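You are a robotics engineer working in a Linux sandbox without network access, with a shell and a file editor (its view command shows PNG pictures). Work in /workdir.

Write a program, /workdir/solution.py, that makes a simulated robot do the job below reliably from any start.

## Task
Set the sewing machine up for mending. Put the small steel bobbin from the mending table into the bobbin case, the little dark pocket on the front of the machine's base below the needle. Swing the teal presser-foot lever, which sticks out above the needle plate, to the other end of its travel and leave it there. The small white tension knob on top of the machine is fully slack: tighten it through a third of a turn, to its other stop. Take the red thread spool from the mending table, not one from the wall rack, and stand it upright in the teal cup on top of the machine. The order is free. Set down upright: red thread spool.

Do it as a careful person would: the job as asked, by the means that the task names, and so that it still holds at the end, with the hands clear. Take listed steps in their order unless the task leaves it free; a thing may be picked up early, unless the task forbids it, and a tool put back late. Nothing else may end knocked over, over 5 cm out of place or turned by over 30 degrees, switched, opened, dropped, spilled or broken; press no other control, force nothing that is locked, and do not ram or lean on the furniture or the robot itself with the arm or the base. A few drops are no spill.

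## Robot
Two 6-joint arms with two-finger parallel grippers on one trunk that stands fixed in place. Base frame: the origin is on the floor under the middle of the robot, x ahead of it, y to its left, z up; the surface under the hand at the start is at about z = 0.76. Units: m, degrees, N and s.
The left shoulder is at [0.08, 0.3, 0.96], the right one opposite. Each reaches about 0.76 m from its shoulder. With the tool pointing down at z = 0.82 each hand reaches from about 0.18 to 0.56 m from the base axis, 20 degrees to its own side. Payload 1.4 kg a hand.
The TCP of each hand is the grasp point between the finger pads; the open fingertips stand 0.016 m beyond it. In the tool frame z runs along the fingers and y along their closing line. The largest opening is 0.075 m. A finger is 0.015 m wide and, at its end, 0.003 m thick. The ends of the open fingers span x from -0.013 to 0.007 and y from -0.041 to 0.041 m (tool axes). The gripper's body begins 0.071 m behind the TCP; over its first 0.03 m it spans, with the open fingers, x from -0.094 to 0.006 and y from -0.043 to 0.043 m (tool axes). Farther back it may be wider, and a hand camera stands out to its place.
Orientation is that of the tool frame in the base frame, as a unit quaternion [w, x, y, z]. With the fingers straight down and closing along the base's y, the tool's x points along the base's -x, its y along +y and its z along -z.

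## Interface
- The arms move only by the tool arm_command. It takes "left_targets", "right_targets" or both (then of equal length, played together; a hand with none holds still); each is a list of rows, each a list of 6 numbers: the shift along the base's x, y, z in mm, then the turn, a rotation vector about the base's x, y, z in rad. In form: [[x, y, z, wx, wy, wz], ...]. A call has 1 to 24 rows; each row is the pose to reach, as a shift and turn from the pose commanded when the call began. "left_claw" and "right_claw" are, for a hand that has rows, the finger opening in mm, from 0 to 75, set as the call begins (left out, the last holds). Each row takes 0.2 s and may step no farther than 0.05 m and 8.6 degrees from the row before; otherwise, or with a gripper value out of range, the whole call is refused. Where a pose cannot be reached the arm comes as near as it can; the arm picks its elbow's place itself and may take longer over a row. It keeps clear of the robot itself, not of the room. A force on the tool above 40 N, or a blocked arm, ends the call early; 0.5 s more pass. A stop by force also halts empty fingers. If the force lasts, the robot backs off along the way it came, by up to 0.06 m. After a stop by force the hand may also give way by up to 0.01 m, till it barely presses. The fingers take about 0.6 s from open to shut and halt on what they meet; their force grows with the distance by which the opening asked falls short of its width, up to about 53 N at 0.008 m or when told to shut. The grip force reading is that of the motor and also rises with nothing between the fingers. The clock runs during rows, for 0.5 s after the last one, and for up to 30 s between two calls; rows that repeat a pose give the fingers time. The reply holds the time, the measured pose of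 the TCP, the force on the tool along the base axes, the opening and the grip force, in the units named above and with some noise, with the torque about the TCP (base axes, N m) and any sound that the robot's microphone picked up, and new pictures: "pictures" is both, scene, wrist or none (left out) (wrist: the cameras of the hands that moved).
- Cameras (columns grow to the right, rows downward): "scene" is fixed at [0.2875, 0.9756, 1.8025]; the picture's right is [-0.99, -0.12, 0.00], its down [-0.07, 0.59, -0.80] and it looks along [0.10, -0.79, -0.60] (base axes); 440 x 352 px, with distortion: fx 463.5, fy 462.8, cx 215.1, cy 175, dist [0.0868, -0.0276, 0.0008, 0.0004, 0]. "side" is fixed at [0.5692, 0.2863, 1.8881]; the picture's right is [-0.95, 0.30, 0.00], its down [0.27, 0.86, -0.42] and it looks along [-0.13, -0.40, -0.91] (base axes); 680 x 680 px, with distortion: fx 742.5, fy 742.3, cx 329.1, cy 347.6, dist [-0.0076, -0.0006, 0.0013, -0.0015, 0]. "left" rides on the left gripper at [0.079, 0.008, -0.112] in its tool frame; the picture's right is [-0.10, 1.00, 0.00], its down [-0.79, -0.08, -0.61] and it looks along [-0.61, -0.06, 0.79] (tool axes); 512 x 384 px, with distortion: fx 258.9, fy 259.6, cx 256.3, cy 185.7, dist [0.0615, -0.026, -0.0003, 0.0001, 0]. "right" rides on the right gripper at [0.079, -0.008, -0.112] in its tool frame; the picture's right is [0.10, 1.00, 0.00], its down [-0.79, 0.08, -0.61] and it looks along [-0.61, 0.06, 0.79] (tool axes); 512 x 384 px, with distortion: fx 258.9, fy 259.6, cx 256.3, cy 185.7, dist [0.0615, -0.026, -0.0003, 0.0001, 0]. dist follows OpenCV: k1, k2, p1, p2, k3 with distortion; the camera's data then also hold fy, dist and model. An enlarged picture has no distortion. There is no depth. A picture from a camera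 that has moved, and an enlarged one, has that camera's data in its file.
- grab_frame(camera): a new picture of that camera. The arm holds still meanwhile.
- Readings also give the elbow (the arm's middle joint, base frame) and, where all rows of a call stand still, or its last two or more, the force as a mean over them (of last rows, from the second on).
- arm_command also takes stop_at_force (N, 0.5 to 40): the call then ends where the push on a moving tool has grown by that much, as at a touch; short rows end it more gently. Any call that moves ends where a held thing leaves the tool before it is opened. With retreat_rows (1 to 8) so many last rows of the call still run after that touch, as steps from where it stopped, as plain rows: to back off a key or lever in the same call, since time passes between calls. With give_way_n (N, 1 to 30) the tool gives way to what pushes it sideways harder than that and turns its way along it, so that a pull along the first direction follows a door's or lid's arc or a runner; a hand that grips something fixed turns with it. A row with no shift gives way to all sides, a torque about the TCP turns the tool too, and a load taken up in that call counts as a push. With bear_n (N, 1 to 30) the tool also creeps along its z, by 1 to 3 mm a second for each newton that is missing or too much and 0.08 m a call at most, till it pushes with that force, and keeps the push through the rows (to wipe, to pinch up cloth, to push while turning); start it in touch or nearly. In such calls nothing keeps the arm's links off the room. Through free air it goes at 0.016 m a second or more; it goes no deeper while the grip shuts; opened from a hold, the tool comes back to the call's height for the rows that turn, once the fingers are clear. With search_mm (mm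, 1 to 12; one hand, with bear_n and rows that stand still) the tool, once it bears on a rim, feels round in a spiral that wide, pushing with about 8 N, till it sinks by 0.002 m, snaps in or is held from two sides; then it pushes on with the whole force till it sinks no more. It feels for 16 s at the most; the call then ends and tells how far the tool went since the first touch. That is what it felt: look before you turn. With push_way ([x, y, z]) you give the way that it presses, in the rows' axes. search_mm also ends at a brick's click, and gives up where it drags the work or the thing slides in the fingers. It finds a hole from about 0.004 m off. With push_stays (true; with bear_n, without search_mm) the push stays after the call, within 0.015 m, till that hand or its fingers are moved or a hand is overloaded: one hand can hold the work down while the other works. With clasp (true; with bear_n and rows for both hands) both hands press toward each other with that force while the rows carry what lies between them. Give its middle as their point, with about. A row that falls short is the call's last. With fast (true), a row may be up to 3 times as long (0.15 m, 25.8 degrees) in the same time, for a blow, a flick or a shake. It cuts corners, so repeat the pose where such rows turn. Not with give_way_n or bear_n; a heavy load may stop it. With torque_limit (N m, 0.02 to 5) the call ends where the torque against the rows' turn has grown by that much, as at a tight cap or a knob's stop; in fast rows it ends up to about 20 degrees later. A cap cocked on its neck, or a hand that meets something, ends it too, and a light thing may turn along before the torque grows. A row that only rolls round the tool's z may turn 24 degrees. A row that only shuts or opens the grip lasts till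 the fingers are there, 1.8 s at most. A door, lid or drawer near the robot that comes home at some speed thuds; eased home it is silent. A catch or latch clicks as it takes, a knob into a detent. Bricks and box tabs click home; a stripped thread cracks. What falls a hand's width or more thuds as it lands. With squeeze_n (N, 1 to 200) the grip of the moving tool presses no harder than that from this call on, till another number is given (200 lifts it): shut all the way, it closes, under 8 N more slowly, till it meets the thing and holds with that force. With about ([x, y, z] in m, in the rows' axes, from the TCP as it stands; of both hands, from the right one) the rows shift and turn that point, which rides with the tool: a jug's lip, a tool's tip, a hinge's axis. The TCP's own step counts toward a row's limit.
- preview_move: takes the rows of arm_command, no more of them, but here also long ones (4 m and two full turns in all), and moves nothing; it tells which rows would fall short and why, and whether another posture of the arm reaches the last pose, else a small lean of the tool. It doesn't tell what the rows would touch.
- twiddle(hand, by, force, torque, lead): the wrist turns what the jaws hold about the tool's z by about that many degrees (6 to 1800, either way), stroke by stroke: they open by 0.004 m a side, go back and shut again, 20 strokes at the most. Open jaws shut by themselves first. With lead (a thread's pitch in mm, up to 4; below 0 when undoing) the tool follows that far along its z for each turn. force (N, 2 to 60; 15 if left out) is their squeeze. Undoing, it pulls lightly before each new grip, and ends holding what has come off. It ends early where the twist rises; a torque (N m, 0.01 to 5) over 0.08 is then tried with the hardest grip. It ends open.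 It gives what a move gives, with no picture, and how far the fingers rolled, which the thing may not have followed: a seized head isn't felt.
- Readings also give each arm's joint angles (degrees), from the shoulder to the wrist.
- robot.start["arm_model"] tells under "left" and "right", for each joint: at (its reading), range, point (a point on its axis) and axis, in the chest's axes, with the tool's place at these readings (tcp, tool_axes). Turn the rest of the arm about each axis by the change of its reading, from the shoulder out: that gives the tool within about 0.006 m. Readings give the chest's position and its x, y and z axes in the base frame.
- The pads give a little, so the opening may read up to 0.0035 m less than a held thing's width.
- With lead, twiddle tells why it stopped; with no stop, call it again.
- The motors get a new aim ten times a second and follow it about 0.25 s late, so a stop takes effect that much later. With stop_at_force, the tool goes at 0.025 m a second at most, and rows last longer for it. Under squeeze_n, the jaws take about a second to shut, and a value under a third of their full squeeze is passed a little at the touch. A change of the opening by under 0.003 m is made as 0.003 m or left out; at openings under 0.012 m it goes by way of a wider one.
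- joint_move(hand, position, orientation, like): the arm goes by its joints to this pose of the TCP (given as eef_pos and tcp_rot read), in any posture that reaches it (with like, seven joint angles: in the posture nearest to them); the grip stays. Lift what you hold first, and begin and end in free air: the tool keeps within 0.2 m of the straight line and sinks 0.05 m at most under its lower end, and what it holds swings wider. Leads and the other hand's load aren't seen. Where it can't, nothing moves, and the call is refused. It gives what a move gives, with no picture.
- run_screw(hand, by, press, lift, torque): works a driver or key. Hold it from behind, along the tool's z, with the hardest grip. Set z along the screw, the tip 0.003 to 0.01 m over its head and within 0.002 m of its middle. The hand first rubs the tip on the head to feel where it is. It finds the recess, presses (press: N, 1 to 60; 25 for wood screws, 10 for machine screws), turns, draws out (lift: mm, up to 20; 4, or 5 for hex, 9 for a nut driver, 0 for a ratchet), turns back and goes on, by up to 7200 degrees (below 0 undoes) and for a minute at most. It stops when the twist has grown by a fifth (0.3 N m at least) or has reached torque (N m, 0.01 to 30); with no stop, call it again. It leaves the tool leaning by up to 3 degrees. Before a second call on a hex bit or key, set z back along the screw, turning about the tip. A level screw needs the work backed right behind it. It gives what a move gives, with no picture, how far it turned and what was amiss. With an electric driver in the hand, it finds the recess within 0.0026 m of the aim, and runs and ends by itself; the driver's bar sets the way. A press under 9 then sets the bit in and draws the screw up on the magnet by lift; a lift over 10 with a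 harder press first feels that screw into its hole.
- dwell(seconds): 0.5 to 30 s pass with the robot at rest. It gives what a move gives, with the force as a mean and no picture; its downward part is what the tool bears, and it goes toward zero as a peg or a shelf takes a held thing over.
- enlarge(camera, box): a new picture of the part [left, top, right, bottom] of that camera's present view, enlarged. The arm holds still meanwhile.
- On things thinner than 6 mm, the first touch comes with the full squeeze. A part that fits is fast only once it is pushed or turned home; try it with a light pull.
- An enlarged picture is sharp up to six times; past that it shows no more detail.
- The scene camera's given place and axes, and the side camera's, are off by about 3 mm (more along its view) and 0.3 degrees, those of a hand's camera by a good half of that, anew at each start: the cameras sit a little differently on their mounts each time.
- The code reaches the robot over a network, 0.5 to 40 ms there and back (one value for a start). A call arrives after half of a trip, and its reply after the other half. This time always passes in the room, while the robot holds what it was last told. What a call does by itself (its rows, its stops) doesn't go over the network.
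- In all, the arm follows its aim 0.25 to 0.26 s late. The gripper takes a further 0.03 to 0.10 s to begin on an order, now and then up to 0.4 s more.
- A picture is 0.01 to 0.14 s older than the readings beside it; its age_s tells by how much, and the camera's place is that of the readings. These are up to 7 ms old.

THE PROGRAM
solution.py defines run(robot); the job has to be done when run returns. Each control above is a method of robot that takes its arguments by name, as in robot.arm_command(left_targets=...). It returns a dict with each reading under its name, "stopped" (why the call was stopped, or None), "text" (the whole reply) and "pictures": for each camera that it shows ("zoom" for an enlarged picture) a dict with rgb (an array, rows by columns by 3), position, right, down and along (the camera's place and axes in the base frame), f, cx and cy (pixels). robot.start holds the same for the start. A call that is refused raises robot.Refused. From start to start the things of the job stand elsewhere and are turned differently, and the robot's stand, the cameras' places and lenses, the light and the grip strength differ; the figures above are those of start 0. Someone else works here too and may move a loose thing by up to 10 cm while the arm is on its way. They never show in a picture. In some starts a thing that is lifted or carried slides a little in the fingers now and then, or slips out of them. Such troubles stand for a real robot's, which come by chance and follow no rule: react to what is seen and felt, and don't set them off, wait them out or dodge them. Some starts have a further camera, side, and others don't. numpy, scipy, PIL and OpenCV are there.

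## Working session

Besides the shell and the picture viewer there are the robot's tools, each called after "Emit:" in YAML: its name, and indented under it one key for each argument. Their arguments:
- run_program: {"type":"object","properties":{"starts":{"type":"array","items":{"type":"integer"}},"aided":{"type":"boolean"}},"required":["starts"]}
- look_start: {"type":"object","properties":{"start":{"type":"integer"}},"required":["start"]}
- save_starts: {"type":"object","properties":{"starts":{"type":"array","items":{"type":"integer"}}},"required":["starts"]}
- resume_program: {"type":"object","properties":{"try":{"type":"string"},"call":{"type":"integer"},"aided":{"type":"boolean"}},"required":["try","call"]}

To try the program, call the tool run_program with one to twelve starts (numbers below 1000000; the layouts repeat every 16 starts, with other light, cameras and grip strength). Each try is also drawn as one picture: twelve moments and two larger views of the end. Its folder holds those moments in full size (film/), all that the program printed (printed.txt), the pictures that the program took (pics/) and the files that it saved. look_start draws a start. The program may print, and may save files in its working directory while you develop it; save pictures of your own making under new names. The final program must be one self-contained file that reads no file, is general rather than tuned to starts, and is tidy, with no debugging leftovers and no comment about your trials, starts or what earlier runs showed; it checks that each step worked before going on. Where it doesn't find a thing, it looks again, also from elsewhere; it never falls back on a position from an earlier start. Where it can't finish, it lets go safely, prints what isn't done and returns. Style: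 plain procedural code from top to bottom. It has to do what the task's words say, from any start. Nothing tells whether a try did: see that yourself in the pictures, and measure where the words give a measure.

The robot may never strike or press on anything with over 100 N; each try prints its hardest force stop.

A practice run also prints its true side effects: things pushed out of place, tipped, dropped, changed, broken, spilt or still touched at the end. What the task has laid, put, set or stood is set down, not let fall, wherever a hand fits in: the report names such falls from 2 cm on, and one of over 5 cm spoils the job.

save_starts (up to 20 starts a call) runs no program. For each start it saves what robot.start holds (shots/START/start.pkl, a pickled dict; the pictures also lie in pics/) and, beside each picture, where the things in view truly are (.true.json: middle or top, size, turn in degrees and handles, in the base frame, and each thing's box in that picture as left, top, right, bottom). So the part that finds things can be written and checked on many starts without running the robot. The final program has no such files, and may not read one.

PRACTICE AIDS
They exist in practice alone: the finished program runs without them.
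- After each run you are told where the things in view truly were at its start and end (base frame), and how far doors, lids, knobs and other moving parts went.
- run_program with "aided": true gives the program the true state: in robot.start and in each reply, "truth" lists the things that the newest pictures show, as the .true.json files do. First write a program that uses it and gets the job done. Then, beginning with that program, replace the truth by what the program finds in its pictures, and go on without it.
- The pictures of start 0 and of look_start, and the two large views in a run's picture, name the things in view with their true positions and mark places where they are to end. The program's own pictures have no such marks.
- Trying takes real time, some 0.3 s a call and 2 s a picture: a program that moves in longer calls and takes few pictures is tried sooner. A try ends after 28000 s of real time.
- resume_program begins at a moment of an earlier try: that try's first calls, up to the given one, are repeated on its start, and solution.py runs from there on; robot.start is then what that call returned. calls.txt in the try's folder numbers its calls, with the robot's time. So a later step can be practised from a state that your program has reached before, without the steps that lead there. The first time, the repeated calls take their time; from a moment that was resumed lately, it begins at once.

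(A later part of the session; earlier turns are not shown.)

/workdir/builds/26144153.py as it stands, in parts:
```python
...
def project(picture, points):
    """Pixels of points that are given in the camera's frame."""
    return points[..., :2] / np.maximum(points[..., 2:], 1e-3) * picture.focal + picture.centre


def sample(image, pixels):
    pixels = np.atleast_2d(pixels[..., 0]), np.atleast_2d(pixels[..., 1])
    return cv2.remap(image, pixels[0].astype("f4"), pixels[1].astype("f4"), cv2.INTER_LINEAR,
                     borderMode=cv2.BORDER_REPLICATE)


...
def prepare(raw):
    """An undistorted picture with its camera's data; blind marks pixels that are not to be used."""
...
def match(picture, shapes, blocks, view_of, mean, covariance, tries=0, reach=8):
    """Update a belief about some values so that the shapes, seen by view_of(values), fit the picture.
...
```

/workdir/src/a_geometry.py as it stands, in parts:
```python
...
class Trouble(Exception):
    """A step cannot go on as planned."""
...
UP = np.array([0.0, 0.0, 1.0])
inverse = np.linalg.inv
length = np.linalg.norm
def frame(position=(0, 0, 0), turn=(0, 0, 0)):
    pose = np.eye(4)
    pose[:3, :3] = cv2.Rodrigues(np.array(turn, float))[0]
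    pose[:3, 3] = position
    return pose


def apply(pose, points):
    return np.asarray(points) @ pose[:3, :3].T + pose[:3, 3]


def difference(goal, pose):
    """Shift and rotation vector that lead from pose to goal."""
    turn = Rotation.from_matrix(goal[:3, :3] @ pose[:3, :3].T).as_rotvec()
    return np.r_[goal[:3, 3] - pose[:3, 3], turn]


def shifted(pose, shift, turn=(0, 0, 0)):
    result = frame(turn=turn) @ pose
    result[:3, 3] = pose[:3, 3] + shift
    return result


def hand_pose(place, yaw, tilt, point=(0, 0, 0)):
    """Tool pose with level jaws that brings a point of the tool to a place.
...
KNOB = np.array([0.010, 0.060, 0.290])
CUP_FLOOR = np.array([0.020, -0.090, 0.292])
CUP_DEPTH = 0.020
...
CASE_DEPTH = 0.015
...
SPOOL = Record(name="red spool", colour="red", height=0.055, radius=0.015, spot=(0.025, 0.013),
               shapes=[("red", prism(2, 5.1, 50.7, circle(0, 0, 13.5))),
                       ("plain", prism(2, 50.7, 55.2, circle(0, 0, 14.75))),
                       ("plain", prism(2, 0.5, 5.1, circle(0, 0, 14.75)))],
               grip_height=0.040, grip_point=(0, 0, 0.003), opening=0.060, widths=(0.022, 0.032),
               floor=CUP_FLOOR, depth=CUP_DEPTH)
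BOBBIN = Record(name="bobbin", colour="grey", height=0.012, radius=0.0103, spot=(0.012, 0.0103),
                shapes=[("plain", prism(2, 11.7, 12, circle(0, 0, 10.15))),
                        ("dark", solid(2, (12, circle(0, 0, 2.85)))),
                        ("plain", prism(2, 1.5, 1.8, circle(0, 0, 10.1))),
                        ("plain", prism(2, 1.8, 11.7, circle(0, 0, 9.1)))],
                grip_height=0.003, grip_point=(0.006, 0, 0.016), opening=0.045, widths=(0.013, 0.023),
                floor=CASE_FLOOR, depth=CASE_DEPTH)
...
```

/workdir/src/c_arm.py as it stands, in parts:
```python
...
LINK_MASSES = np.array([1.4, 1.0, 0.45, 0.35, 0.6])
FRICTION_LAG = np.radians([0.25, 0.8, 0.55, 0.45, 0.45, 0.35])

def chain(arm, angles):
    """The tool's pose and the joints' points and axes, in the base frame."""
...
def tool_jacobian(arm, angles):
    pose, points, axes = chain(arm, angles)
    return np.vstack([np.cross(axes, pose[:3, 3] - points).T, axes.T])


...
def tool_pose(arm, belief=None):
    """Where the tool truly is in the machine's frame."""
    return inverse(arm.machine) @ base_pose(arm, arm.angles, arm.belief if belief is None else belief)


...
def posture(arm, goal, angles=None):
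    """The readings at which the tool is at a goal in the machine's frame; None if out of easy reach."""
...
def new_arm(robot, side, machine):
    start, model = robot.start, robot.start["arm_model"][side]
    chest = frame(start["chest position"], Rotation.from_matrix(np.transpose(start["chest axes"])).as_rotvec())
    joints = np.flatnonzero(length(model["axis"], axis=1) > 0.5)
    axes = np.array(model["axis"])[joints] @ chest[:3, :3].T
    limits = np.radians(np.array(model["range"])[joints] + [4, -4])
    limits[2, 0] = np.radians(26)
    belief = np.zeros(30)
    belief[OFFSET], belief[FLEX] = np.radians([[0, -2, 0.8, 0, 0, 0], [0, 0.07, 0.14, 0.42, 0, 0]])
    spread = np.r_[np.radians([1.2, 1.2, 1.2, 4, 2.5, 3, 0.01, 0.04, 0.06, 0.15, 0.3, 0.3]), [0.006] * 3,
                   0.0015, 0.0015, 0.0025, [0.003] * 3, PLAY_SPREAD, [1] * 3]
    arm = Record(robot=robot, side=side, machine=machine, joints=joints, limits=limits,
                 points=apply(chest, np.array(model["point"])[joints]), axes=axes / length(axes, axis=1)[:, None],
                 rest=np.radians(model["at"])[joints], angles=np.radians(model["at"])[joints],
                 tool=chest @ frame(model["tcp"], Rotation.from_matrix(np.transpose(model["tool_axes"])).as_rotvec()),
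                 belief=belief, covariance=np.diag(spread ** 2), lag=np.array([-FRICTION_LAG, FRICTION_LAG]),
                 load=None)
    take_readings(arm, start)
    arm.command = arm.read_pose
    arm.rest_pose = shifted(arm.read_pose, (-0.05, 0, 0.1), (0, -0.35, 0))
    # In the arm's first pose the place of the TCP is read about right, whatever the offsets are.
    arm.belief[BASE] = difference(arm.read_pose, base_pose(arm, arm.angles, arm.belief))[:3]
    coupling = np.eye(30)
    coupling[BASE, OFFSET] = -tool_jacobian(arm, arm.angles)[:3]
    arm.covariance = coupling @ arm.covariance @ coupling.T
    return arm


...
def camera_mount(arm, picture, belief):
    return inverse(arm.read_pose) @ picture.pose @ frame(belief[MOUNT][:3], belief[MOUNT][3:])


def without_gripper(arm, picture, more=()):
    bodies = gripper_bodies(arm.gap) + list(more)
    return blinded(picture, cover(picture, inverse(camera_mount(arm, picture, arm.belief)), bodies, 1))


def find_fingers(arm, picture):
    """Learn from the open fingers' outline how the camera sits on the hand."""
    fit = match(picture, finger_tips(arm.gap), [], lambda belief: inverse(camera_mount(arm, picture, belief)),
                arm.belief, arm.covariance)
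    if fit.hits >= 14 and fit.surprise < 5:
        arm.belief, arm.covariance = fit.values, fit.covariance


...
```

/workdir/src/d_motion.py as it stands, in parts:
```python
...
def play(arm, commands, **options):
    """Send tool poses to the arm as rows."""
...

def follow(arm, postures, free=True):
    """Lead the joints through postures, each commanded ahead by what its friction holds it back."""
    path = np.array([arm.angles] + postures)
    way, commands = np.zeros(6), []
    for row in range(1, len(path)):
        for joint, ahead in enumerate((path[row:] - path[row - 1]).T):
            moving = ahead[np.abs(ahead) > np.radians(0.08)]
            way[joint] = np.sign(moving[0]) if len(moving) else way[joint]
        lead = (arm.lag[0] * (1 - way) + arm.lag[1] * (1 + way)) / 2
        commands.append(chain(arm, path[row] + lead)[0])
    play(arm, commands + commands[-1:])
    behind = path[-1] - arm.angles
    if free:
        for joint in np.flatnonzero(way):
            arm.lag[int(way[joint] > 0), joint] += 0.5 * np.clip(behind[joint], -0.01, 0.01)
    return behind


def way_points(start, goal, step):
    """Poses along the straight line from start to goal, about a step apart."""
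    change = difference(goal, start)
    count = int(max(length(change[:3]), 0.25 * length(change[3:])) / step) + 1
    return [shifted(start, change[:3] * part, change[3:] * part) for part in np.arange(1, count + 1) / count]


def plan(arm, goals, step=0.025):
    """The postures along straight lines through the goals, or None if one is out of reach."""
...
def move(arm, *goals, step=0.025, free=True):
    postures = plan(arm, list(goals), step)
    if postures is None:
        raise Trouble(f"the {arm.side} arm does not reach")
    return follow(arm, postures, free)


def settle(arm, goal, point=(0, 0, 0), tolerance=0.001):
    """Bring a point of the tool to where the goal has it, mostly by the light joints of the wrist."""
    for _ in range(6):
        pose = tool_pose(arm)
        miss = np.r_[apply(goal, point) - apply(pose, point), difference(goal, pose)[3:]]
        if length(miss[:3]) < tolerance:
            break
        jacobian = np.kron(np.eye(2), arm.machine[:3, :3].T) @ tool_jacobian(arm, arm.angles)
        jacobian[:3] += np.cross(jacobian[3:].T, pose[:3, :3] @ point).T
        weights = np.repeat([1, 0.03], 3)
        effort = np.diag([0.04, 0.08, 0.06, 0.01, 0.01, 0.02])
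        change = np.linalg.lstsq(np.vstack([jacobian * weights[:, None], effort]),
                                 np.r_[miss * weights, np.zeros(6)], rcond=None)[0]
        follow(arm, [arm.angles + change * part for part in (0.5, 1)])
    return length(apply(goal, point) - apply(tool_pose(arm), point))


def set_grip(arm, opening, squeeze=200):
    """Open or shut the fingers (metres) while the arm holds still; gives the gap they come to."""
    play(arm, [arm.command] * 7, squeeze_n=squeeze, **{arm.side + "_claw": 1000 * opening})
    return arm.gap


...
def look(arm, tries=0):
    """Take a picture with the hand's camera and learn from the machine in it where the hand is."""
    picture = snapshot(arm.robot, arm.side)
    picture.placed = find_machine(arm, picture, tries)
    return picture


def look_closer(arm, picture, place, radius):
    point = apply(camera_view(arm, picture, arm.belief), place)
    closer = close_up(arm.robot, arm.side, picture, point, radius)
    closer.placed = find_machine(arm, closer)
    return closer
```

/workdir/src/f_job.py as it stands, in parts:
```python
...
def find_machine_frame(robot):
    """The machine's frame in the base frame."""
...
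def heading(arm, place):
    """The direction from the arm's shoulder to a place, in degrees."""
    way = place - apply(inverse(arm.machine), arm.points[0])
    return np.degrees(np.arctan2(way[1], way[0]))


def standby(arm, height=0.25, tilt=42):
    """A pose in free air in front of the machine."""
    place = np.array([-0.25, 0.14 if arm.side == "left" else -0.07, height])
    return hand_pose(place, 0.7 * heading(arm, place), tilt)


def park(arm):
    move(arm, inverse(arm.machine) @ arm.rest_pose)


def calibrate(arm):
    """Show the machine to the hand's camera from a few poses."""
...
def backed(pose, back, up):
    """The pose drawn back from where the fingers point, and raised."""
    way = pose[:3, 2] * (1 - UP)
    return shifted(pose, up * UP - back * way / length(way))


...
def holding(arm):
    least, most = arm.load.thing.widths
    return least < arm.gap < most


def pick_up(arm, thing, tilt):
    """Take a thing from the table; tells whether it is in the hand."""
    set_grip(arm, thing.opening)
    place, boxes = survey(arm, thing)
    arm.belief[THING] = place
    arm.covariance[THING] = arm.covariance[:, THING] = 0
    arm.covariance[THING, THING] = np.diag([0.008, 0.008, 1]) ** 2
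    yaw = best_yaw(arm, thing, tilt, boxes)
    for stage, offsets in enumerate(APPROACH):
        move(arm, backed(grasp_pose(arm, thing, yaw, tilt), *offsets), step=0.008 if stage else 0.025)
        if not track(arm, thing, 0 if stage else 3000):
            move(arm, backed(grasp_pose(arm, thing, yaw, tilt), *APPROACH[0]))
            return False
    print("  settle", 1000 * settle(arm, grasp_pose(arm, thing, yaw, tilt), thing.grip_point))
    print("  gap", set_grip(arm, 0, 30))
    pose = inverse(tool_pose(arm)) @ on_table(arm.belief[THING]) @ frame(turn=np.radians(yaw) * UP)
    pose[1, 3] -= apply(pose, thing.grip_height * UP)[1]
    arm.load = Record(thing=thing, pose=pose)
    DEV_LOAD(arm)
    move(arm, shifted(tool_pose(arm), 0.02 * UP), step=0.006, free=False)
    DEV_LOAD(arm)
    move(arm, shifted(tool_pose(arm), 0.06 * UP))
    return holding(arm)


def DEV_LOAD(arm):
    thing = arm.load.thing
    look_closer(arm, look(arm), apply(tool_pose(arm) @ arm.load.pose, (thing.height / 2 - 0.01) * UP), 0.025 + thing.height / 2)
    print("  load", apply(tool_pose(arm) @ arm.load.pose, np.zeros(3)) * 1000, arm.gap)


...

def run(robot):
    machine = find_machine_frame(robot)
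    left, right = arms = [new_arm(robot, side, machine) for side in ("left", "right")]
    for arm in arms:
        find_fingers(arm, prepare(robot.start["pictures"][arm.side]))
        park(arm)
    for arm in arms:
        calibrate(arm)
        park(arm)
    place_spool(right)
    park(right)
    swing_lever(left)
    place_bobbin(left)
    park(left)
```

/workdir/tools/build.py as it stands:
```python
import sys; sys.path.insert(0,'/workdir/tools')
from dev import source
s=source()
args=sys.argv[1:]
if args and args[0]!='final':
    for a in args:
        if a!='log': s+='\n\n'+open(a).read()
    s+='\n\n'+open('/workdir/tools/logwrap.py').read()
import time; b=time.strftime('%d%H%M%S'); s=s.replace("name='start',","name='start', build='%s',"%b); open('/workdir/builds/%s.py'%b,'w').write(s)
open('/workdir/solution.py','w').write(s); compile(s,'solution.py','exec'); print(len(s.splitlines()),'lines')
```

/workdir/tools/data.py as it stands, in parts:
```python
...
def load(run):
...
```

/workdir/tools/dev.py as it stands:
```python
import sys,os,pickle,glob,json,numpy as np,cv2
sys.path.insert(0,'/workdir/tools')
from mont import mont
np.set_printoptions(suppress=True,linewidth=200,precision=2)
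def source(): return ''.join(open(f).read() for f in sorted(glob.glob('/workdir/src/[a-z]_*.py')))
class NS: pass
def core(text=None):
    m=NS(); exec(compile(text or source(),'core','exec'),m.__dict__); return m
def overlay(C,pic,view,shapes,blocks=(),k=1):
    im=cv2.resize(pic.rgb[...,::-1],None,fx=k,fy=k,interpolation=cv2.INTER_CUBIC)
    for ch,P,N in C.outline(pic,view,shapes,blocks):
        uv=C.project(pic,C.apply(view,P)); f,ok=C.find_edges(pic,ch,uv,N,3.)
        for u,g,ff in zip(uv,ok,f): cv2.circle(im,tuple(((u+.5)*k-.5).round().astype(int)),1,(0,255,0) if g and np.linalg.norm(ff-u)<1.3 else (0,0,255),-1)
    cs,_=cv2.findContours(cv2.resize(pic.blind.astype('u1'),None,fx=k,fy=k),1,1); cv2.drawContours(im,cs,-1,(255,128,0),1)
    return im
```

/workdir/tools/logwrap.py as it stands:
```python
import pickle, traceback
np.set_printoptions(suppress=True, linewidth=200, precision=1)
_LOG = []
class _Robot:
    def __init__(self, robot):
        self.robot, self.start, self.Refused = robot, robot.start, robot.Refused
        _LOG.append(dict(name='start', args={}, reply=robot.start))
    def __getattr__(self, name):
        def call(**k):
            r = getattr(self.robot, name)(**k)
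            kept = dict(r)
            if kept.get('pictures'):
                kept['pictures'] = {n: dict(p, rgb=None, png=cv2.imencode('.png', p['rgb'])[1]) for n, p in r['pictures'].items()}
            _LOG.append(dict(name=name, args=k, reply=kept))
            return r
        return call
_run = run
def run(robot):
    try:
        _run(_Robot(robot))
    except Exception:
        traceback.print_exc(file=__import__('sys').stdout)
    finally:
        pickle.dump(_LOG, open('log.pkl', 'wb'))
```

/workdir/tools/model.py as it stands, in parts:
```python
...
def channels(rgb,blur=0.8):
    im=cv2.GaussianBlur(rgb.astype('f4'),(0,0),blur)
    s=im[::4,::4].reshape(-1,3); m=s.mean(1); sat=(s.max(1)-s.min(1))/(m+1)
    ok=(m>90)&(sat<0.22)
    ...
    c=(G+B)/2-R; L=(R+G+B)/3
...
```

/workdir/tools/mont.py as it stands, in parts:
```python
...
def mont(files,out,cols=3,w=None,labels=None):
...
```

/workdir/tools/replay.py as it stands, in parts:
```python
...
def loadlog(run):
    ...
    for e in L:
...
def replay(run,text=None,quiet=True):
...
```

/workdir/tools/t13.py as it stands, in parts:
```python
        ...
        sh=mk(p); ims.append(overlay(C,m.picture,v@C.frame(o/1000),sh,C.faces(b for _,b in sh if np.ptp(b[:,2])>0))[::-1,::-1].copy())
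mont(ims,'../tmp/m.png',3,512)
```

```bash
cd /workdir && python3 - <<'EOF'
import re
p='src/d_motion.py'; s=open(p).read()
a=s.index('def follow('); b=s.index('def way_points')
s=s[:a]+'''def follow(arm, postures, free=True):
    """Lead the joints through postures, each commanded ahead by what its friction holds it back.

    A joint that goes on the same way keeps its present lead; one that turns back gets the usual one.
    """
    path = np.array([arm.angles] + postures)
    way, commands = arm.way.copy(), []
    for row in range(1, len(path)):
        for joint, ahead in enumerate((path[row:] - path[row - 1]).T):
            moving = ahead[np.abs(ahead) > np.radians(0.1)]
            way[joint] = np.sign(moving[0]) if len(moving) else way[joint]
        usual = (arm.lag[0] * (1 - way) + arm.lag[1] * (1 + way)) / 2
        lead = np.where(way == arm.way, arm.lead, usual)
        commands.append(chain(arm, path[row] + lead)[0])
    arm.way, arm.lead = way, usual
    play(arm, commands + commands[-1:])
    behind = path[-1] - arm.angles
    if free:
        unusual = np.clip(lead + behind - usual, -0.012, 0.012)
        arm.lead = usual + unusual
        for joint in np.flatnonzero(way * (arm.angles - path[max(0, len(path) - 5)]) > 0.025):
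            arm.lag[int(way[joint] > 0), joint] += 0.3 * unusual[joint]
    return behind


'''+s[b:]
a=s.index('def settle('); b=s.index('def set_grip')
s=s[:a]+'''def settle(arm, goal, point=(0, 0, 0), tolerance=0.001, axes=(1, 1, 1)):
    """Bring a point of the tool to where the goal has it, mostly by the light joints of the wrist."""
    for _ in range(6):
        pose = tool_pose(arm)
        miss = np.r_[(apply(goal, point) - apply(pose, point)) * axes, difference(goal, pose)[3:]]
        if length(miss[:3]) < tolerance:
            break
        jacobian = np.kron(np.eye(2), arm.machine[:3, :3].T) @ tool_jacobian(arm, arm.angles)
        jacobian[:3] += np.cross(jacobian[3:].T, pose[:3, :3] @ point).T
        weights = np.r_[axes, 0.02, 0.02, 0.02]
        effort = np.diag([0.04, 0.12, 0.08, 0.01, 0.01, 0.03])
        change = np.linalg.lstsq(np.vstack([jacobian * weights[:, None], effort]),
                                 np.r_[miss * weights, np.zeros(6)], rcond=None)[0]
        follow(arm, [arm.angles + change * part for part in (0.5, 1)])
    return length((apply(goal, point) - apply(tool_pose(arm), point)) * axes)


'''+s[b:]
open(p,'w').write(s)
p='src/c_arm.py'; s=open(p).read()
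s=s.replace("                 load=None)","                 way=np.zeros(6), lead=np.zeros(6), load=None)")
s=s.replace("FRICTION_LAG = np.radians([0.25, 0.8, 0.55, 0.45, 0.45, 0.35])","FRICTION_LAG = np.radians([0.22, 0.65, 0.5, 0.45, 0.35, 0.3])")
s+='''

def find_load(arm, picture):
    """Learn from its outline how the held thing sits between the fingers; tells whether it was seen."""
    thing, picture = arm.load.thing, without_gripper(arm, picture)
    view = inverse(camera_mount(arm, picture, arm.belief))

    def pose_of(values):
        return arm.load.pose @ frame(thing.grip_height * UP + values[:3], values[3:]) @ frame(-thing.grip_height * UP)
    for tries, spread in ((0, (0.0015, 0.001, 0.0015, 0.02, 0.03, 0.001)), (6000, (0.004, 0.001, 0.006, 0.03, 0.15, 0.001))):
        fit = match(picture, thing.shapes, thing.blocks, lambda values: view @ pose_of(values),
                    np.zeros(6), np.diag(spread) ** 2, tries, 6)
        print("    load fit", fit.values * [1000, 1000, 1000, 57, 57, 57], fit.hits, round(fit.share, 2), round(fit.surprise, 1))
        if fit.share > 0.45 and fit.hits >= 12:
            arm.load.pose = pose_of(fit.values)
            return True
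    return False
'''
open(p,'w').write(s)

p='src/f_job.py'; s=open(p).read()
a=s.index('def DEV_LOAD'); b=s.index('def run(')
s=s[:a]+'''def DEV_LOAD(arm, tag=""):
    thing = arm.load.thing
    truth = {t["name"]: t for t in arm.robot.grab_frame(camera=arm.side).get("truth", [])}
    start = {t["name"]: t for t in arm.robot.start.get("truth", [])}
    name = "red thread spool" if thing is SPOOL else "wound bobbin"
    pose = tool_pose(arm) @ arm.load.pose
    if name in truth and "sewing machine tension dial" in start:
        centre = np.array(truth[name]["centre"]) - start["sewing machine tension dial"]["pivot"] + KNOB
        print("  ", tag, "foot", (pose[:3, 3] - thing.floor) * 1000, "est-true", (apply(pose, thing.height / 2 * UP) - centre) * 1000,
              "tilt", round(np.degrees(np.arccos(pose[2, 2]))), truth[name]["tilt"], "gap", arm.gap)


def watch_load(arm):
    """Look at the held thing and at the machine behind it."""
    if not holding(arm):
        raise Trouble(f"the {arm.load.thing.name} has slipped out of the fingers")
    thing = arm.load.thing
    closer = look_closer(arm, look(arm), (tool_pose(arm) @ arm.load.pose)[:3, 3], 0.02 + thing.height / 2)
    find_load(arm, closer)


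def over_place(arm, height, yaw, tilt, ahead=0.0):
    """The tool pose that has the held thing's foot at a height over the floor of its place."""
    return hand_pose(arm.load.thing.floor + (ahead, 0, height), yaw, tilt, arm.load.pose[:3, 3])


def bring_near(arm, yaw, tilt):
    """Carry the held thing to just before its place; gives the two poses passed on the way."""
    near = backed(over_place(arm, arm.load.thing.depth, yaw, tilt), 0.05, 0.025)
    front = near.copy()
    front[0, 3] = min(-0.17, near[0, 3] - 0.03)
    for pose in (front, near):
        move(arm, pose)
        watch_load(arm)
        DEV_LOAD(arm, "near")
    return near, front


def let_go(arm, near, front):
    thing = arm.load.thing
    set_grip(arm, arm.gap + (0.006 if thing is BOBBIN else 0.025))
    print("  opened", arm.gap)
    arm.load = None
    move(arm, backed(tool_pose(arm), 0.005, 0.02), step=0.005, free=False)
    move(arm, near)
    look_closer(arm, look(arm), thing.floor + thing.height / 2 * UP, 0.05)
    move(arm, front, standby(arm))


def place_spool(arm):
    yaw = heading(arm, CUP_FLOOR)
    for tilt in range(60, 80):
        angles = posture(arm, hand_pose(CUP_FLOOR + 0.086 * UP, yaw, tilt))
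        if angles is not None and angles[2] > np.radians(38):
            break
    print("spool", yaw, tilt)
    if not pick_up(arm, SPOOL, min(tilt, 62)):
        raise Trouble("no spool")
    near, front = bring_near(arm, yaw, tilt)
    for ahead in (0, -0.002, 0.002):
        move(arm, over_place(arm, CUP_DEPTH + 0.025, yaw, tilt, ahead), step=0.012)
        watch_load(arm)
        DEV_LOAD(arm, "high")
        move(arm, over_place(arm, CUP_DEPTH + 0.012, yaw, tilt, ahead), step=0.004)
        watch_load(arm)
        DEV_LOAD(arm, "hover")
        settle(arm, over_place(arm, CUP_DEPTH + 0.012, yaw, tilt, ahead), arm.load.pose[:3, 3], 0.0007, (0, 1, 0))
        DEV_LOAD(arm, "settled")
        move(arm, over_place(arm, CUP_DEPTH + 0.005, yaw, tilt, ahead), step=0.003)
        DEV_LOAD(arm, "entry")
        lean = (tool_pose(arm) @ arm.load.pose)[0, 2]
        move(arm, over_place(arm, CUP_DEPTH - 0.006, yaw, tilt, ahead), over_place(arm, 0, yaw, tilt, -0.01 * lean), step=0.003, free=False)
        DEV_LOAD(arm, "down")
        if (tool_pose(arm) @ arm.load.pose)[2, 3] < CUP_FLOOR[2] + 0.009:
            break
    let_go(arm, near, front)


def place_bobbin(arm):
    if not pick_up(arm, BOBBIN, 48):
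        raise Trouble("no bobbin")
    near, front = bring_near(arm, -5, 48)
    move(arm, over_place(arm, CASE_DEPTH + 0.016, -5, 48), step=0.012)
    watch_load(arm)
    DEV_LOAD(arm, "high")
    move(arm, over_place(arm, CASE_DEPTH + 0.005, -5, 48), step=0.004)
    watch_load(arm)
    print("  settle", settle(arm, over_place(arm, CASE_DEPTH + 0.005, -5, 48), arm.load.pose[:3, 3]))
    DEV_LOAD(arm, "hover")
    move(arm, over_place(arm, CASE_DEPTH - 0.002, -5, 48), step=0.003, free=False)
    DEV_LOAD(arm, "down")
    let_go(arm, near, front)


'''+s[b:]
s=s.replace('''    DEV_LOAD(arm)
    move(arm, shifted(tool_pose(arm), 0.02 * UP), step=0.006, free=False)
    DEV_LOAD(arm)
''','''    DEV_LOAD(arm, "gripped")
    move(arm, shifted(tool_pose(arm), 0.02 * UP), step=0.006, free=False)
    watch_load(arm)
    DEV_LOAD(arm, "lifted")
''')
open(p,'w').write(s)
p='src/a_geometry.py'; s=open(p).read()
s=s.replace("grip_height=0.003,","grip_height=0.004,")
open(p,'w').write(s)
EOF
cat > exp/e2.py <<'EOF'
def run(robot):
    machine = find_machine_frame(robot)
    left, right = arms = [new_arm(robot, side, machine) for side in ("left", "right")]
    for arm in arms:
        find_fingers(arm, prepare(robot.start["pictures"][arm.side]))
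        park(arm)
    for arm in arms:
        calibrate(arm)
        park(arm)
    place_spool(right)
    park(right)
    place_bobbin(left)
    park(left)
EOF
python3 tools/build.py exp/e2.py
```

```text
1078 lines
```

Emit:
run_program:
  starts: [13]
  aided: true

```text
start 13: the program ran to its end; ended at 30 s after 26 calls; force stops 0; side effects: none; picture: runs/011_start13/film.png
truly, at the start (base frame, m): wound bobbin middle [0.483, 0.127, 0.766], turned 60.0 degrees; sewing machine bobbin case top [0.543, 0.196, 0.792], turned -90.0 degrees; sewing machine foot lever middle [0.589, 0.152, 0.948], turned to 0.0 degrees (shut 0.0, open 35.0); sewing machine tension dial middle [0.658, 0.11, 1.06], turned to 0.0 degrees (shut 0.0, open 120.0); red thread spool middle [0.388, -0.132, 0.787], turned 31.0 degrees; sewing machine spool cup top [0.668, -0.04, 1.052], turned -90.0 degrees; white thread spool middle [0.458, -0.24, 0.787], turned 0.0 degrees; blue thread spool middle [0.448, -0.2, 0.787], turned 0.0 degrees; denim patch middle [0.447, 0.393, 0.761], its own corners [[0.488, 0.316, 0.761], [0.513, 0.442, 0.761], [0.408, 0.469, 0.761], [0.384, 0.343, 0.761]], 100% lying open; bobbin winder button middle [0.56, -0.37, 0.797], slid to -0.0 (shut 0.0, open 0.003); bobbin winder spindle middle [0.6, -0.33, 0.8], turned to -0.0 degrees (shut 0.0, open 360.0); bobbin winder middle [0.588, -0.37, 0.788], turned -90.0 degrees; sewing machine start button middle [0.604, 0.198, 0.94], slid to -0.0 (shut 0.0, open 0.003); sewing machine power switch middle [0.556, -0.1, 0.796], turned to -0.0 degrees (shut 0.0, open 20.0); sewing machine stitch dial middle [0.581, -0.075, 0.9], turned to 0.0 degrees (shut 0.0, open 120.0); button blank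 middle [0.508, -0.57, 0.763], turned 0.0 degrees
truly, at the end (base frame, m): wound bobbin middle [0.483, 0.127, 0.766], turned 60.0 degrees; sewing machine bobbin case top [0.543, 0.196, 0.792], turned -90.0 degrees; sewing machine foot lever middle [0.589, 0.152, 0.948], turned to 0.0 degrees (shut 0.0, open 35.0); sewing machine tension dial middle [0.658, 0.11, 1.06], turned to 0.0 degrees (shut 0.0, open 120.0); red thread spool middle [0.385, -0.08, 0.787], turned 49.0 degrees; sewing machine spool cup top [0.668, -0.04, 1.052], turned -90.0 degrees; blue thread spool middle [0.448, -0.2, 0.787], turned 0.0 degrees; white thread spool middle [0.458, -0.24, 0.787], turned 0.0 degrees; sewing machine power switch middle [0.556, -0.1, 0.796], turned to -0.0 degrees (shut 0.0, open 20.0); sewing machine stitch dial middle [0.581, -0.075, 0.9], turned to 0.0 degrees (shut 0.0, open 120.0); denim patch middle [0.447, 0.393, 0.761], its own corners [[0.488, 0.316, 0.761], [0.513, 0.442, 0.761], [0.408, 0.469, 0.761], [0.384, 0.343, 0.761]], 100% lying open; sewing machine start button middle [0.604, 0.198, 0.94], slid to -0.0 (shut 0.0, open 0.003); sewing machine needle bar middle [0.636, 0.196, 0.914], slid to -0.0 (shut 0.0, open 0.024); bobbin winder button middle [0.56, -0.37, 0.797], slid to -0.0 (shut 0.0, open 0.003); bobbin winder spindle middle [0.6, -0.33, 0.8], turned to -0.0 degrees (shut 0.0, open 360.0); sewing machine hand wheel middle [0.658, -0.152, 1.0], turned to -0.0 degrees (shut 0.0, open 360.0)
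truly, parts that move: sewing machine foot lever turns from 0 (shut) to 35 (open) degrees: 0 at the start, 0 to 0 on the way, 0 at the end; sewing machine tension dial turns from 0 (shut) to 120 (open) degrees: 0 at the start, 0 to 0 on the way, 0 at the end; bobbin winder button slides from 0 (shut) to 3 (open) mm: -0 at the start, -0 to -0 on the way, -0 at the end; bobbin winder spindle turns from 0 (shut) to 360 (open) degrees: -0 at the start, -0 to -0 on the way, -0 at the end; sewing machine start button slides from 0 (shut) to 3 (open) mm: -0 at the start, -0 to -0 on the way, -0 at the end; sewing machine power switch turns from 0 (shut) to 20 (open) degrees: -0 at the start, -0 to -0 on the way, -0 at the end; sewing machine stitch dial turns from 0 (shut) to 120 (open) degrees: 0 at the start, 0 to 0 on the way, 0 at the end; sewing machine hand wheel turns from 0 (shut) to 360 (open) degrees: -0 at the start, -0 to -0 on the way, -0 at the end
spool 23.03636726675373 74
  candidate right red spool [-266. -176.    0.] [-258.2 -181.6   -0. ] 93 0.92
  yaw 26.836128467074293 (0.023, np.float64(0.02510301341014637), np.float64(6.836128467074293))
  track red spool [-260.9 -181.7] 67 0.77 0.3 True
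  track red spool [-260.8 -181.7] 0 0.0 0.0 True
Traceback (most recent call last):
  File "solution.py", line 1074, in run
    _run(_Robot(robot))
    ~~~~^^^^^^^^^^^^^^^
  File "solution.py", line 1049, in run
    place_spool(right)
    ~~~~~~~~~~~^^^^^^^
  File "solution.py", line 987, in place_spool
    raise Trouble("no spool")
<run_path>.Trouble: no spool
```

```bash
cd /workdir && python3 - <<'EOF'
p='src/f_job.py'; s=open(p).read()
s=s.replace("if not pick_up(arm, SPOOL, min(tilt, 62)):","if not any(pick_up(arm, SPOOL, min(tilt, 62)) for _ in range(4)):")
s=s.replace("if not pick_up(arm, BOBBIN, 48):","if not any(pick_up(arm, BOBBIN, 48) for _ in range(4)):")
open(p,'w').write(s)
EOF
python3 tools/build.py exp/e2.py
```

```text
1078 lines
```

Emit:
run_program:
  starts: [13]
  aided: true

```text
start 13: the program ran to its end; ended at 110 s after 120 calls; force stops 0; side effects: none; picture: runs/012_start13/film.png
truly, at the start (base frame, m): wound bobbin middle [0.483, 0.127, 0.766], turned 60.0 degrees; sewing machine bobbin case top [0.543, 0.196, 0.792], turned -90.0 degrees; sewing machine foot lever middle [0.589, 0.152, 0.948], turned to 0.0 degrees (shut 0.0, open 35.0); sewing machine tension dial middle [0.658, 0.11, 1.06], turned to 0.0 degrees (shut 0.0, open 120.0); red thread spool middle [0.388, -0.132, 0.787], turned 31.0 degrees; sewing machine spool cup top [0.668, -0.04, 1.052], turned -90.0 degrees; white thread spool middle [0.458, -0.24, 0.787], turned 0.0 degrees; blue thread spool middle [0.448, -0.2, 0.787], turned 0.0 degrees; denim patch middle [0.447, 0.393, 0.761], its own corners [[0.488, 0.316, 0.761], [0.513, 0.442, 0.761], [0.408, 0.469, 0.761], [0.384, 0.343, 0.761]], 100% lying open; bobbin winder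 button middle [0.56, -0.37, 0.797], slid to -0.0 (shut 0.0, open 0.003); bobbin winder spindle middle [0.6, -0.33, 0.8], turned to -0.0 degrees (shut 0.0, open 360.0); bobbin winder middle [0.588, -0.37, 0.788], turned -90.0 degrees; sewing machine start button middle [0.604, 0.198, 0.94], slid to -0.0 (shut 0.0, open 0.003); sewing machine power switch middle [0.556, -0.1, 0.796], turned to -0.0 degrees (shut 0.0, open 20.0); sewing machine stitch dial middle [0.581, -0.075, 0.9], turned to 0.0 degrees (shut 0.0, open 120.0); button blank middle [0.508, -0.57, 0.763], turned 0.0 degrees
truly, at the end (base frame, m): wound bobbin middle [0.543, 0.196, 0.8], turned 77.0 degrees; sewing machine bobbin case top [0.543, 0.196, 0.792], turned -90.0 degrees; sewing machine foot lever middle [0.589, 0.152, 0.948], turned to 0.1 degrees (shut 0.0, open 35.0); sewing machine tension dial middle [0.658, 0.11, 1.06], turned to 0.0 degrees (shut 0.0, open 120.0); red thread spool middle [0.671, -0.041, 1.081], turned 46.0 degrees; sewing machine spool cup top [0.668, -0.04, 1.052], turned -90.0 degrees; white thread spool middle [0.458, -0.24, 0.787], turned 0.0 degrees; blue thread spool middle [0.448, -0.2, 0.787], turned 0.0 degrees; denim patch middle [0.447, 0.393, 0.761], its own corners [[0.488, 0.316, 0.761], [0.513, 0.442, 0.761], [0.408, 0.469, 0.761], [0.384, 0.343, 0.761]], 100% lying open; sewing machine start button middle [0.604, 0.198, 0.94], slid to -0.0 (shut 0.0, open 0.003); bobbin winder button middle [0.56, -0.37, 0.797], slid to -0.0 (shut 0.0, open 0.003); sewing machine needle bar middle [0.636, 0.196, 0.914], slid to -0.0 (shut 0.0, open 0.024); bobbin winder spindle middle [0.6, -0.33, 0.8], turned to -0.0 degrees (shut 0.0, open 360.0); bobbin winder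 middle [0.588, -0.37, 0.788], turned -90.0 degrees; sewing machine stitch dial middle [0.581, -0.075, 0.9], turned to 0.0 degrees (shut 0.0, open 120.0); sewing machine hand wheel middle [0.658, -0.152, 1.0], turned to 0.0 degrees (shut 0.0, open 360.0)
truly, parts that move: sewing machine foot lever turns from 0 (shut) to 35 (open) degrees: 0 at the start, 0 to 0.1 on the way, 0.1 at the end; sewing machine tension dial turns from 0 (shut) to 120 (open) degrees: 0 at the start, 0 to 0 on the way, 0 at the end; bobbin winder button slides from 0 (shut) to 3 (open) mm: -0 at the start, -0 to -0 on the way, -0 at the end; bobbin winder spindle turns from 0 (shut) to 360 (open) degrees: -0 at the start, -0 to -0 on the way, -0 at the end; sewing machine start button slides from 0 (shut) to 3 (open) mm: -0 at the start, -0 to -0 on the way, -0 at the end; sewing machine power switch turns from 0 (shut) to 20 (open) degrees: -0 at the start, -0 to -0 on the way, -0 at the end; sewing machine stitch dial turns from 0 (shut) to 120 (open) degrees: 0 at the start, 0 to 0 on the way, 0 at the end; sewing machine hand wheel turns from 0 (shut) to 360 (open) degrees: -0 at the start, -0 to -0 on the way, 0 at the end
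 0.7 -0.5] tilt 0 0 gap 0.0271
    load fit [ 0.8  0.8  0.4  0.1 -0.6  0. ] 73 0.97 1.1
   lifted foot [-280.4  -89.6 -274. ] est-true [-0.6  1.4 -0.5] tilt 0 1 gap 0.0271
    load fit [ 0.3  0.2 -0.1 -0.1 -0.2  0. ] 40 0.53 0.3
   near foot [-180.5  -17.    42.9] est-true [-1.8 -1.6 -1.3] tilt 12 11 gap 0.0271
    load fit [ 0.7 -0.1  0.  -0.  -0.2  0. ] 46 0.61 0.5
   near foot [-46.4 -20.1  47.7] est-true [-1.1 -0.4 -0.5] tilt 13 12 gap 0.0271
    load fit [-0.1  0.3 -0.1  0.1 -0.  -0. ] 47 0.61 0.3
   high foot [ 0.1 -0.6 44.8] est-true [-0.5  0.1 -0.4] tilt 13 12 gap 0.0271
    load fit [-0.1 -0.2  0.3 -0.1  0.2 -0. ] 46 0.61 0.4
   hover foot [ 0.5 -1.5 27.1] est-true [-0.6 -0.6  1.1] tilt 12 11 gap 0.0271
   settled foot [ 1.6 -0.3 29.8] est-true [-1.   0.4  0.7] tilt 13 12 gap 0.0271
   entry foot [ 0.6  0.4 24.9] est-true [-1.9  2.   0.8] tilt 12 12 gap 0.0271
   down foot [2.9 0.1 5.8] est-true [-0.9  0.7  0.5] tilt 13 12 gap 0.0271
  opened 0.0521
  candidate left bobbin [-168.   78.    0.] [-164.    77.4    0. ] 63 0.63
  yaw -22.338706534403478 (0.025, np.float64(0.02993592615276414), np.float64(-22.338706534403478))
  track bobbin [-163.9   77.3] 115 0.66 0.2 True
  track bobbin [-163.9   77.5] 121 0.68 1.3 True
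  track bobbin [-163.8   77.6] 81 0.53 0.5 True
  settle 0.48097272405217717
  gap 0.0191
   gripped foot [-58.9 -68.6 -32. ] est-true [ 1.1  0.4 -0. ] tilt 0 0 gap 0.0191
    load fit [-0.1 -0.   0.  -0.1  0.1  0. ] 25 0.22 0.1
    load fit [-1.1  0.5  0.8  0.1  0.6  0. ] 48 0.42 0.6
   lifted foot [-61.9 -67.5 -14.5] est-true [ 0.2  0.4 -0.5] tilt 1 1 gap 0.0191
    load fit [ 0.1 -0.2  0.3  0.1  0.2 -0. ] 9 0.08 0.3
    load fit [-0.  -0.2  0.2  0.1  1.1 -0. ] 10 0.09 0.2
   near foot [-80.4   1.6  41. ] est-true [ 0.6 -0.3 -1. ] tilt 1 0 gap 0.0191
    load fit [-0.  -0.1  0.   0.   0.  -0. ] 5 0.04 0.1
    load fit [-0.1 -0.1  0.   0.1  0.2 -0. ] 6 0.05 0.1
   near foot [-50.9   5.   40.9] est-true [ 1.1 -0.  -1.1] tilt 0 0 gap 0.0191
    load fit [ 0.   0.2  0.  -0.1  0.  -0. ] 16 0.14 0.2
    load fit [ 0.  -0.1 -0.9  0.1  8.7 -0. ] 33 0.29 1.0
   high foot [ 0.3  0.5 30.9] est-true [ 1.3 -0.5 -1.1] tilt 0 0 gap 0.0191
    load fit [-0.   0.1 -0.  -0.   0.  -0. ] 12 0.1 0.1
    load fit [-0.3 -0.1 -8.1  0.1 -7.1 -0. ] 27 0.16 1.6
  settle 0.00020454387505837074
   hover foot [ 0.1  0.  19.8] est-true [ 1.1  0.  -0.2] tilt 0 0 gap 0.0191
   down foot [ 0.4  0.1 12.5] est-true [ 1.5  0.1 -0.5] tilt 0 0 gap 0.0191
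  opened 0.0254
```

View /workdir/runs/012_start13/film.png

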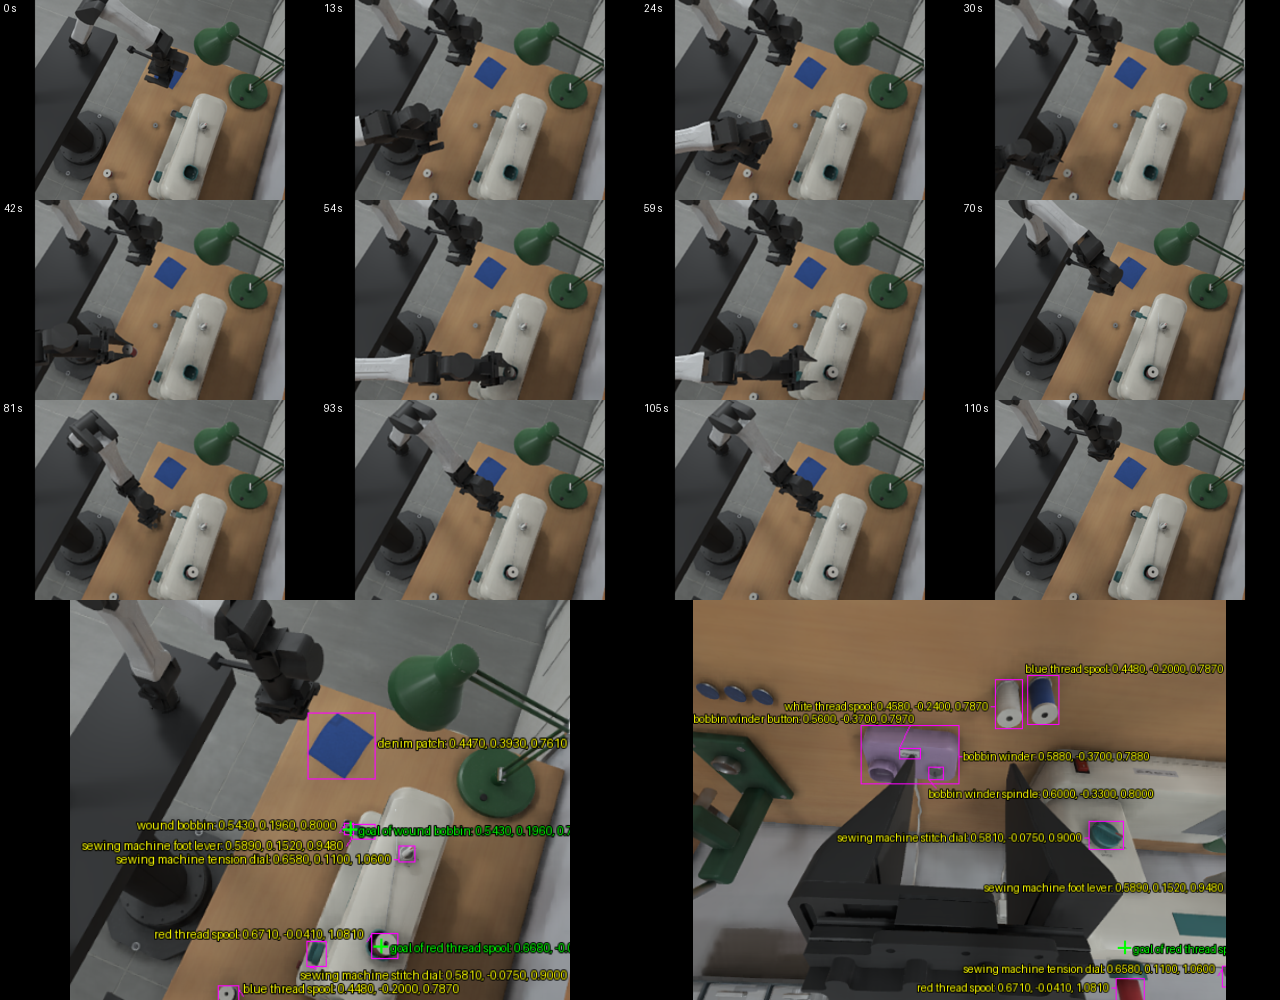

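```bash
cd /workdir/tools && cat > t15.py <<'EOF'
from replay import *
C,L,M=replay('012_start13')
ms=[m for m in M if m.who=='find_load']
ms=ms[0:5:2]+ms[5:15:2]
ims=[overlay(C,m.picture,m.view,m.shapes,m.blocks)[::-1,::-1].copy() for m in ms]
z=[i for i,e in enumerate(L) if e['name']=='enlarge']
ims.append(L[z[-1]]['reply']['pictures']['zoom']['rgb'][::-1,::-1,::-1].copy())
mont(ims,'../tmp/m.png',3,512)
EOF
python3 t15.py
```

```text
(no output)
```

View /workdir/tmp/m.png

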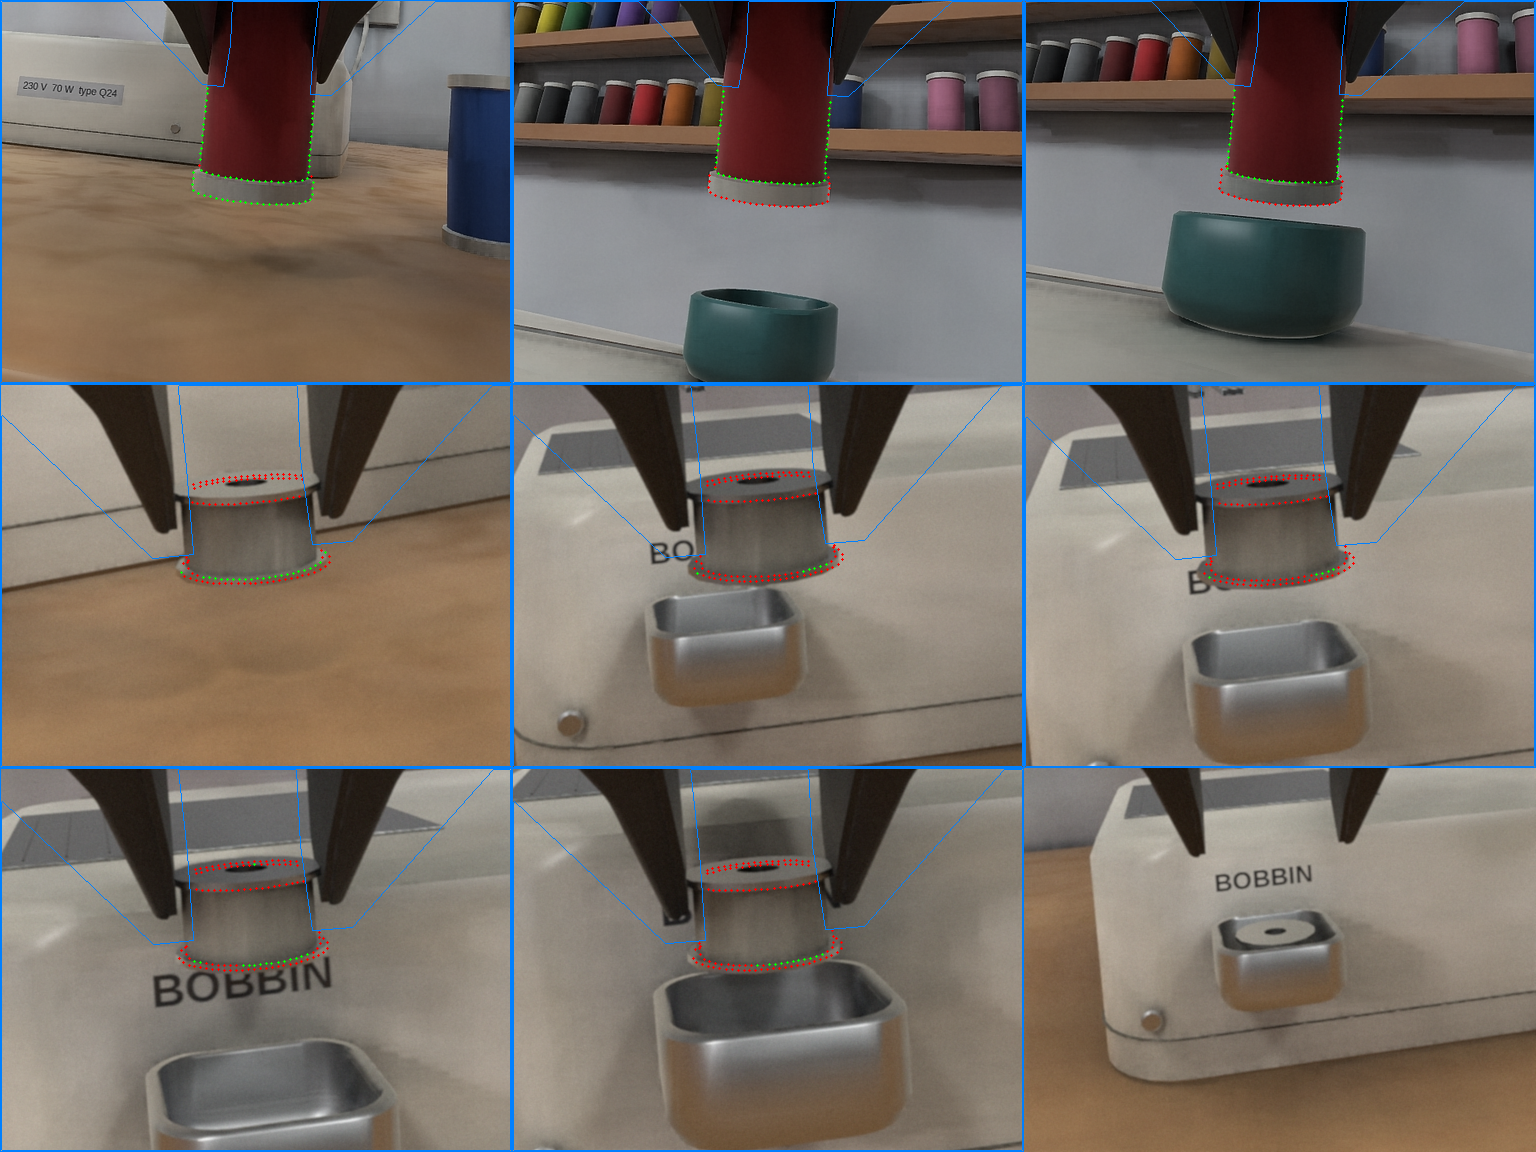

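```bash
cd /workdir/tools && cat > t18.py <<'EOF'
from replay import *
C=core(); L=loadlog('009_start4')
T={t['name']:t for t in L[0]['reply']['truth']}; O=np.array(T['sewing machine tension dial']['pivot'])-C.KNOB
ims=[];lab=[]
for i,e in enumerate(L):
    if e['name']=='enlarge' and e['args']['camera'] in('scene','side'):
        p=C.prepare(e['reply']['pictures']['zoom']); view=C.inverse(p.pose)@C.frame(O)
        g=np.arange(-0.025,0.025,0.00025); P=np.stack(np.meshgrid(g,g,[0],indexing='ij'),-1)[:,:,0]+[0.01,0.06,0.314]
        uv=C.project(p,C.apply(view,P)); red=C.sample(p.channels['red'],uv)
        w=np.clip(red-0.4*red.max(),0,None); cov=np.cov(P[...,:2].reshape(-1,2).T,aweights=w.ravel()); ev,V=np.linalg.eigh(cov)
        a=(np.degrees(np.arctan2(V[1,1],V[0,1]))+90)%180-90
        t=[t for t in e['reply'].get('truth',[]) if 'tension' in t['name']]
        print(i,e['args']['camera'],p.rgb.shape,round(p.focal[0]),'max',red.max().round(),'sd',np.sqrt(ev)*1000,'angle',round(a,1),t and {k:v for k,v in t[0].items() if 'turn' in k or 'joint' in k or k=='at'})
        ims.append(cv2.resize(C.sample(p.rgb,uv)[::-1,::-1,::-1],None,fx=1.5,fy=1.5)); lab.append('%d %s'%(i,e['args']['camera']))
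mont(ims,'../tmp/m.png',6,250,lab); print(T['sewing machine tension dial'])
EOF
python3 t18.py
```

```text
20 side (680, 680, 3) 4313 max 82.0 sd [0.56 1.61] angle 62.8 {}
22 scene (351, 440, 3) 2351 max 78.0 sd [0.44 1.53] angle 60.2 {}
44 side (680, 680, 3) 4313 max 83.0 sd [0.48 1.64] angle -13.2 {}
46 scene (351, 440, 3) 2351 max 76.0 sd [0.44 1.54] angle -12.9 {}
65 side (680, 680, 3) 4313 max 85.0 sd [0.45 1.59] angle -59.9 {}
67 scene (351, 440, 3) 2351 max 77.0 sd [0.43 1.54] angle -59.9 {}Traceback (most recent call last):
  File "/workdir/tools/t18.py", line 10, in <module>
    w=np.clip(red-0.4*red.max(),0,None); cov=np.cov(P[...,:2].reshape(-1,2).T,aweights=w.ravel()); ev,V=np.linalg.eigh(cov)
                                             ~~~~~~^^^^^^^^^^^^^^^^^^^^^^^^^^^^^^^^^^^^^^^^^^^^^^
    avg, w_sum = average(X, axis=1, weights=w, returned=True)
                 ~~~~~~~^^^^^^^^^^^^^^^^^^^^^^^^^^^^^^^^^^^^^
    raise ZeroDivisionError(
        "Weights sum to zero, can't be normalized")
ZeroDivisionError: Weights sum to zero, can't be normalized
```

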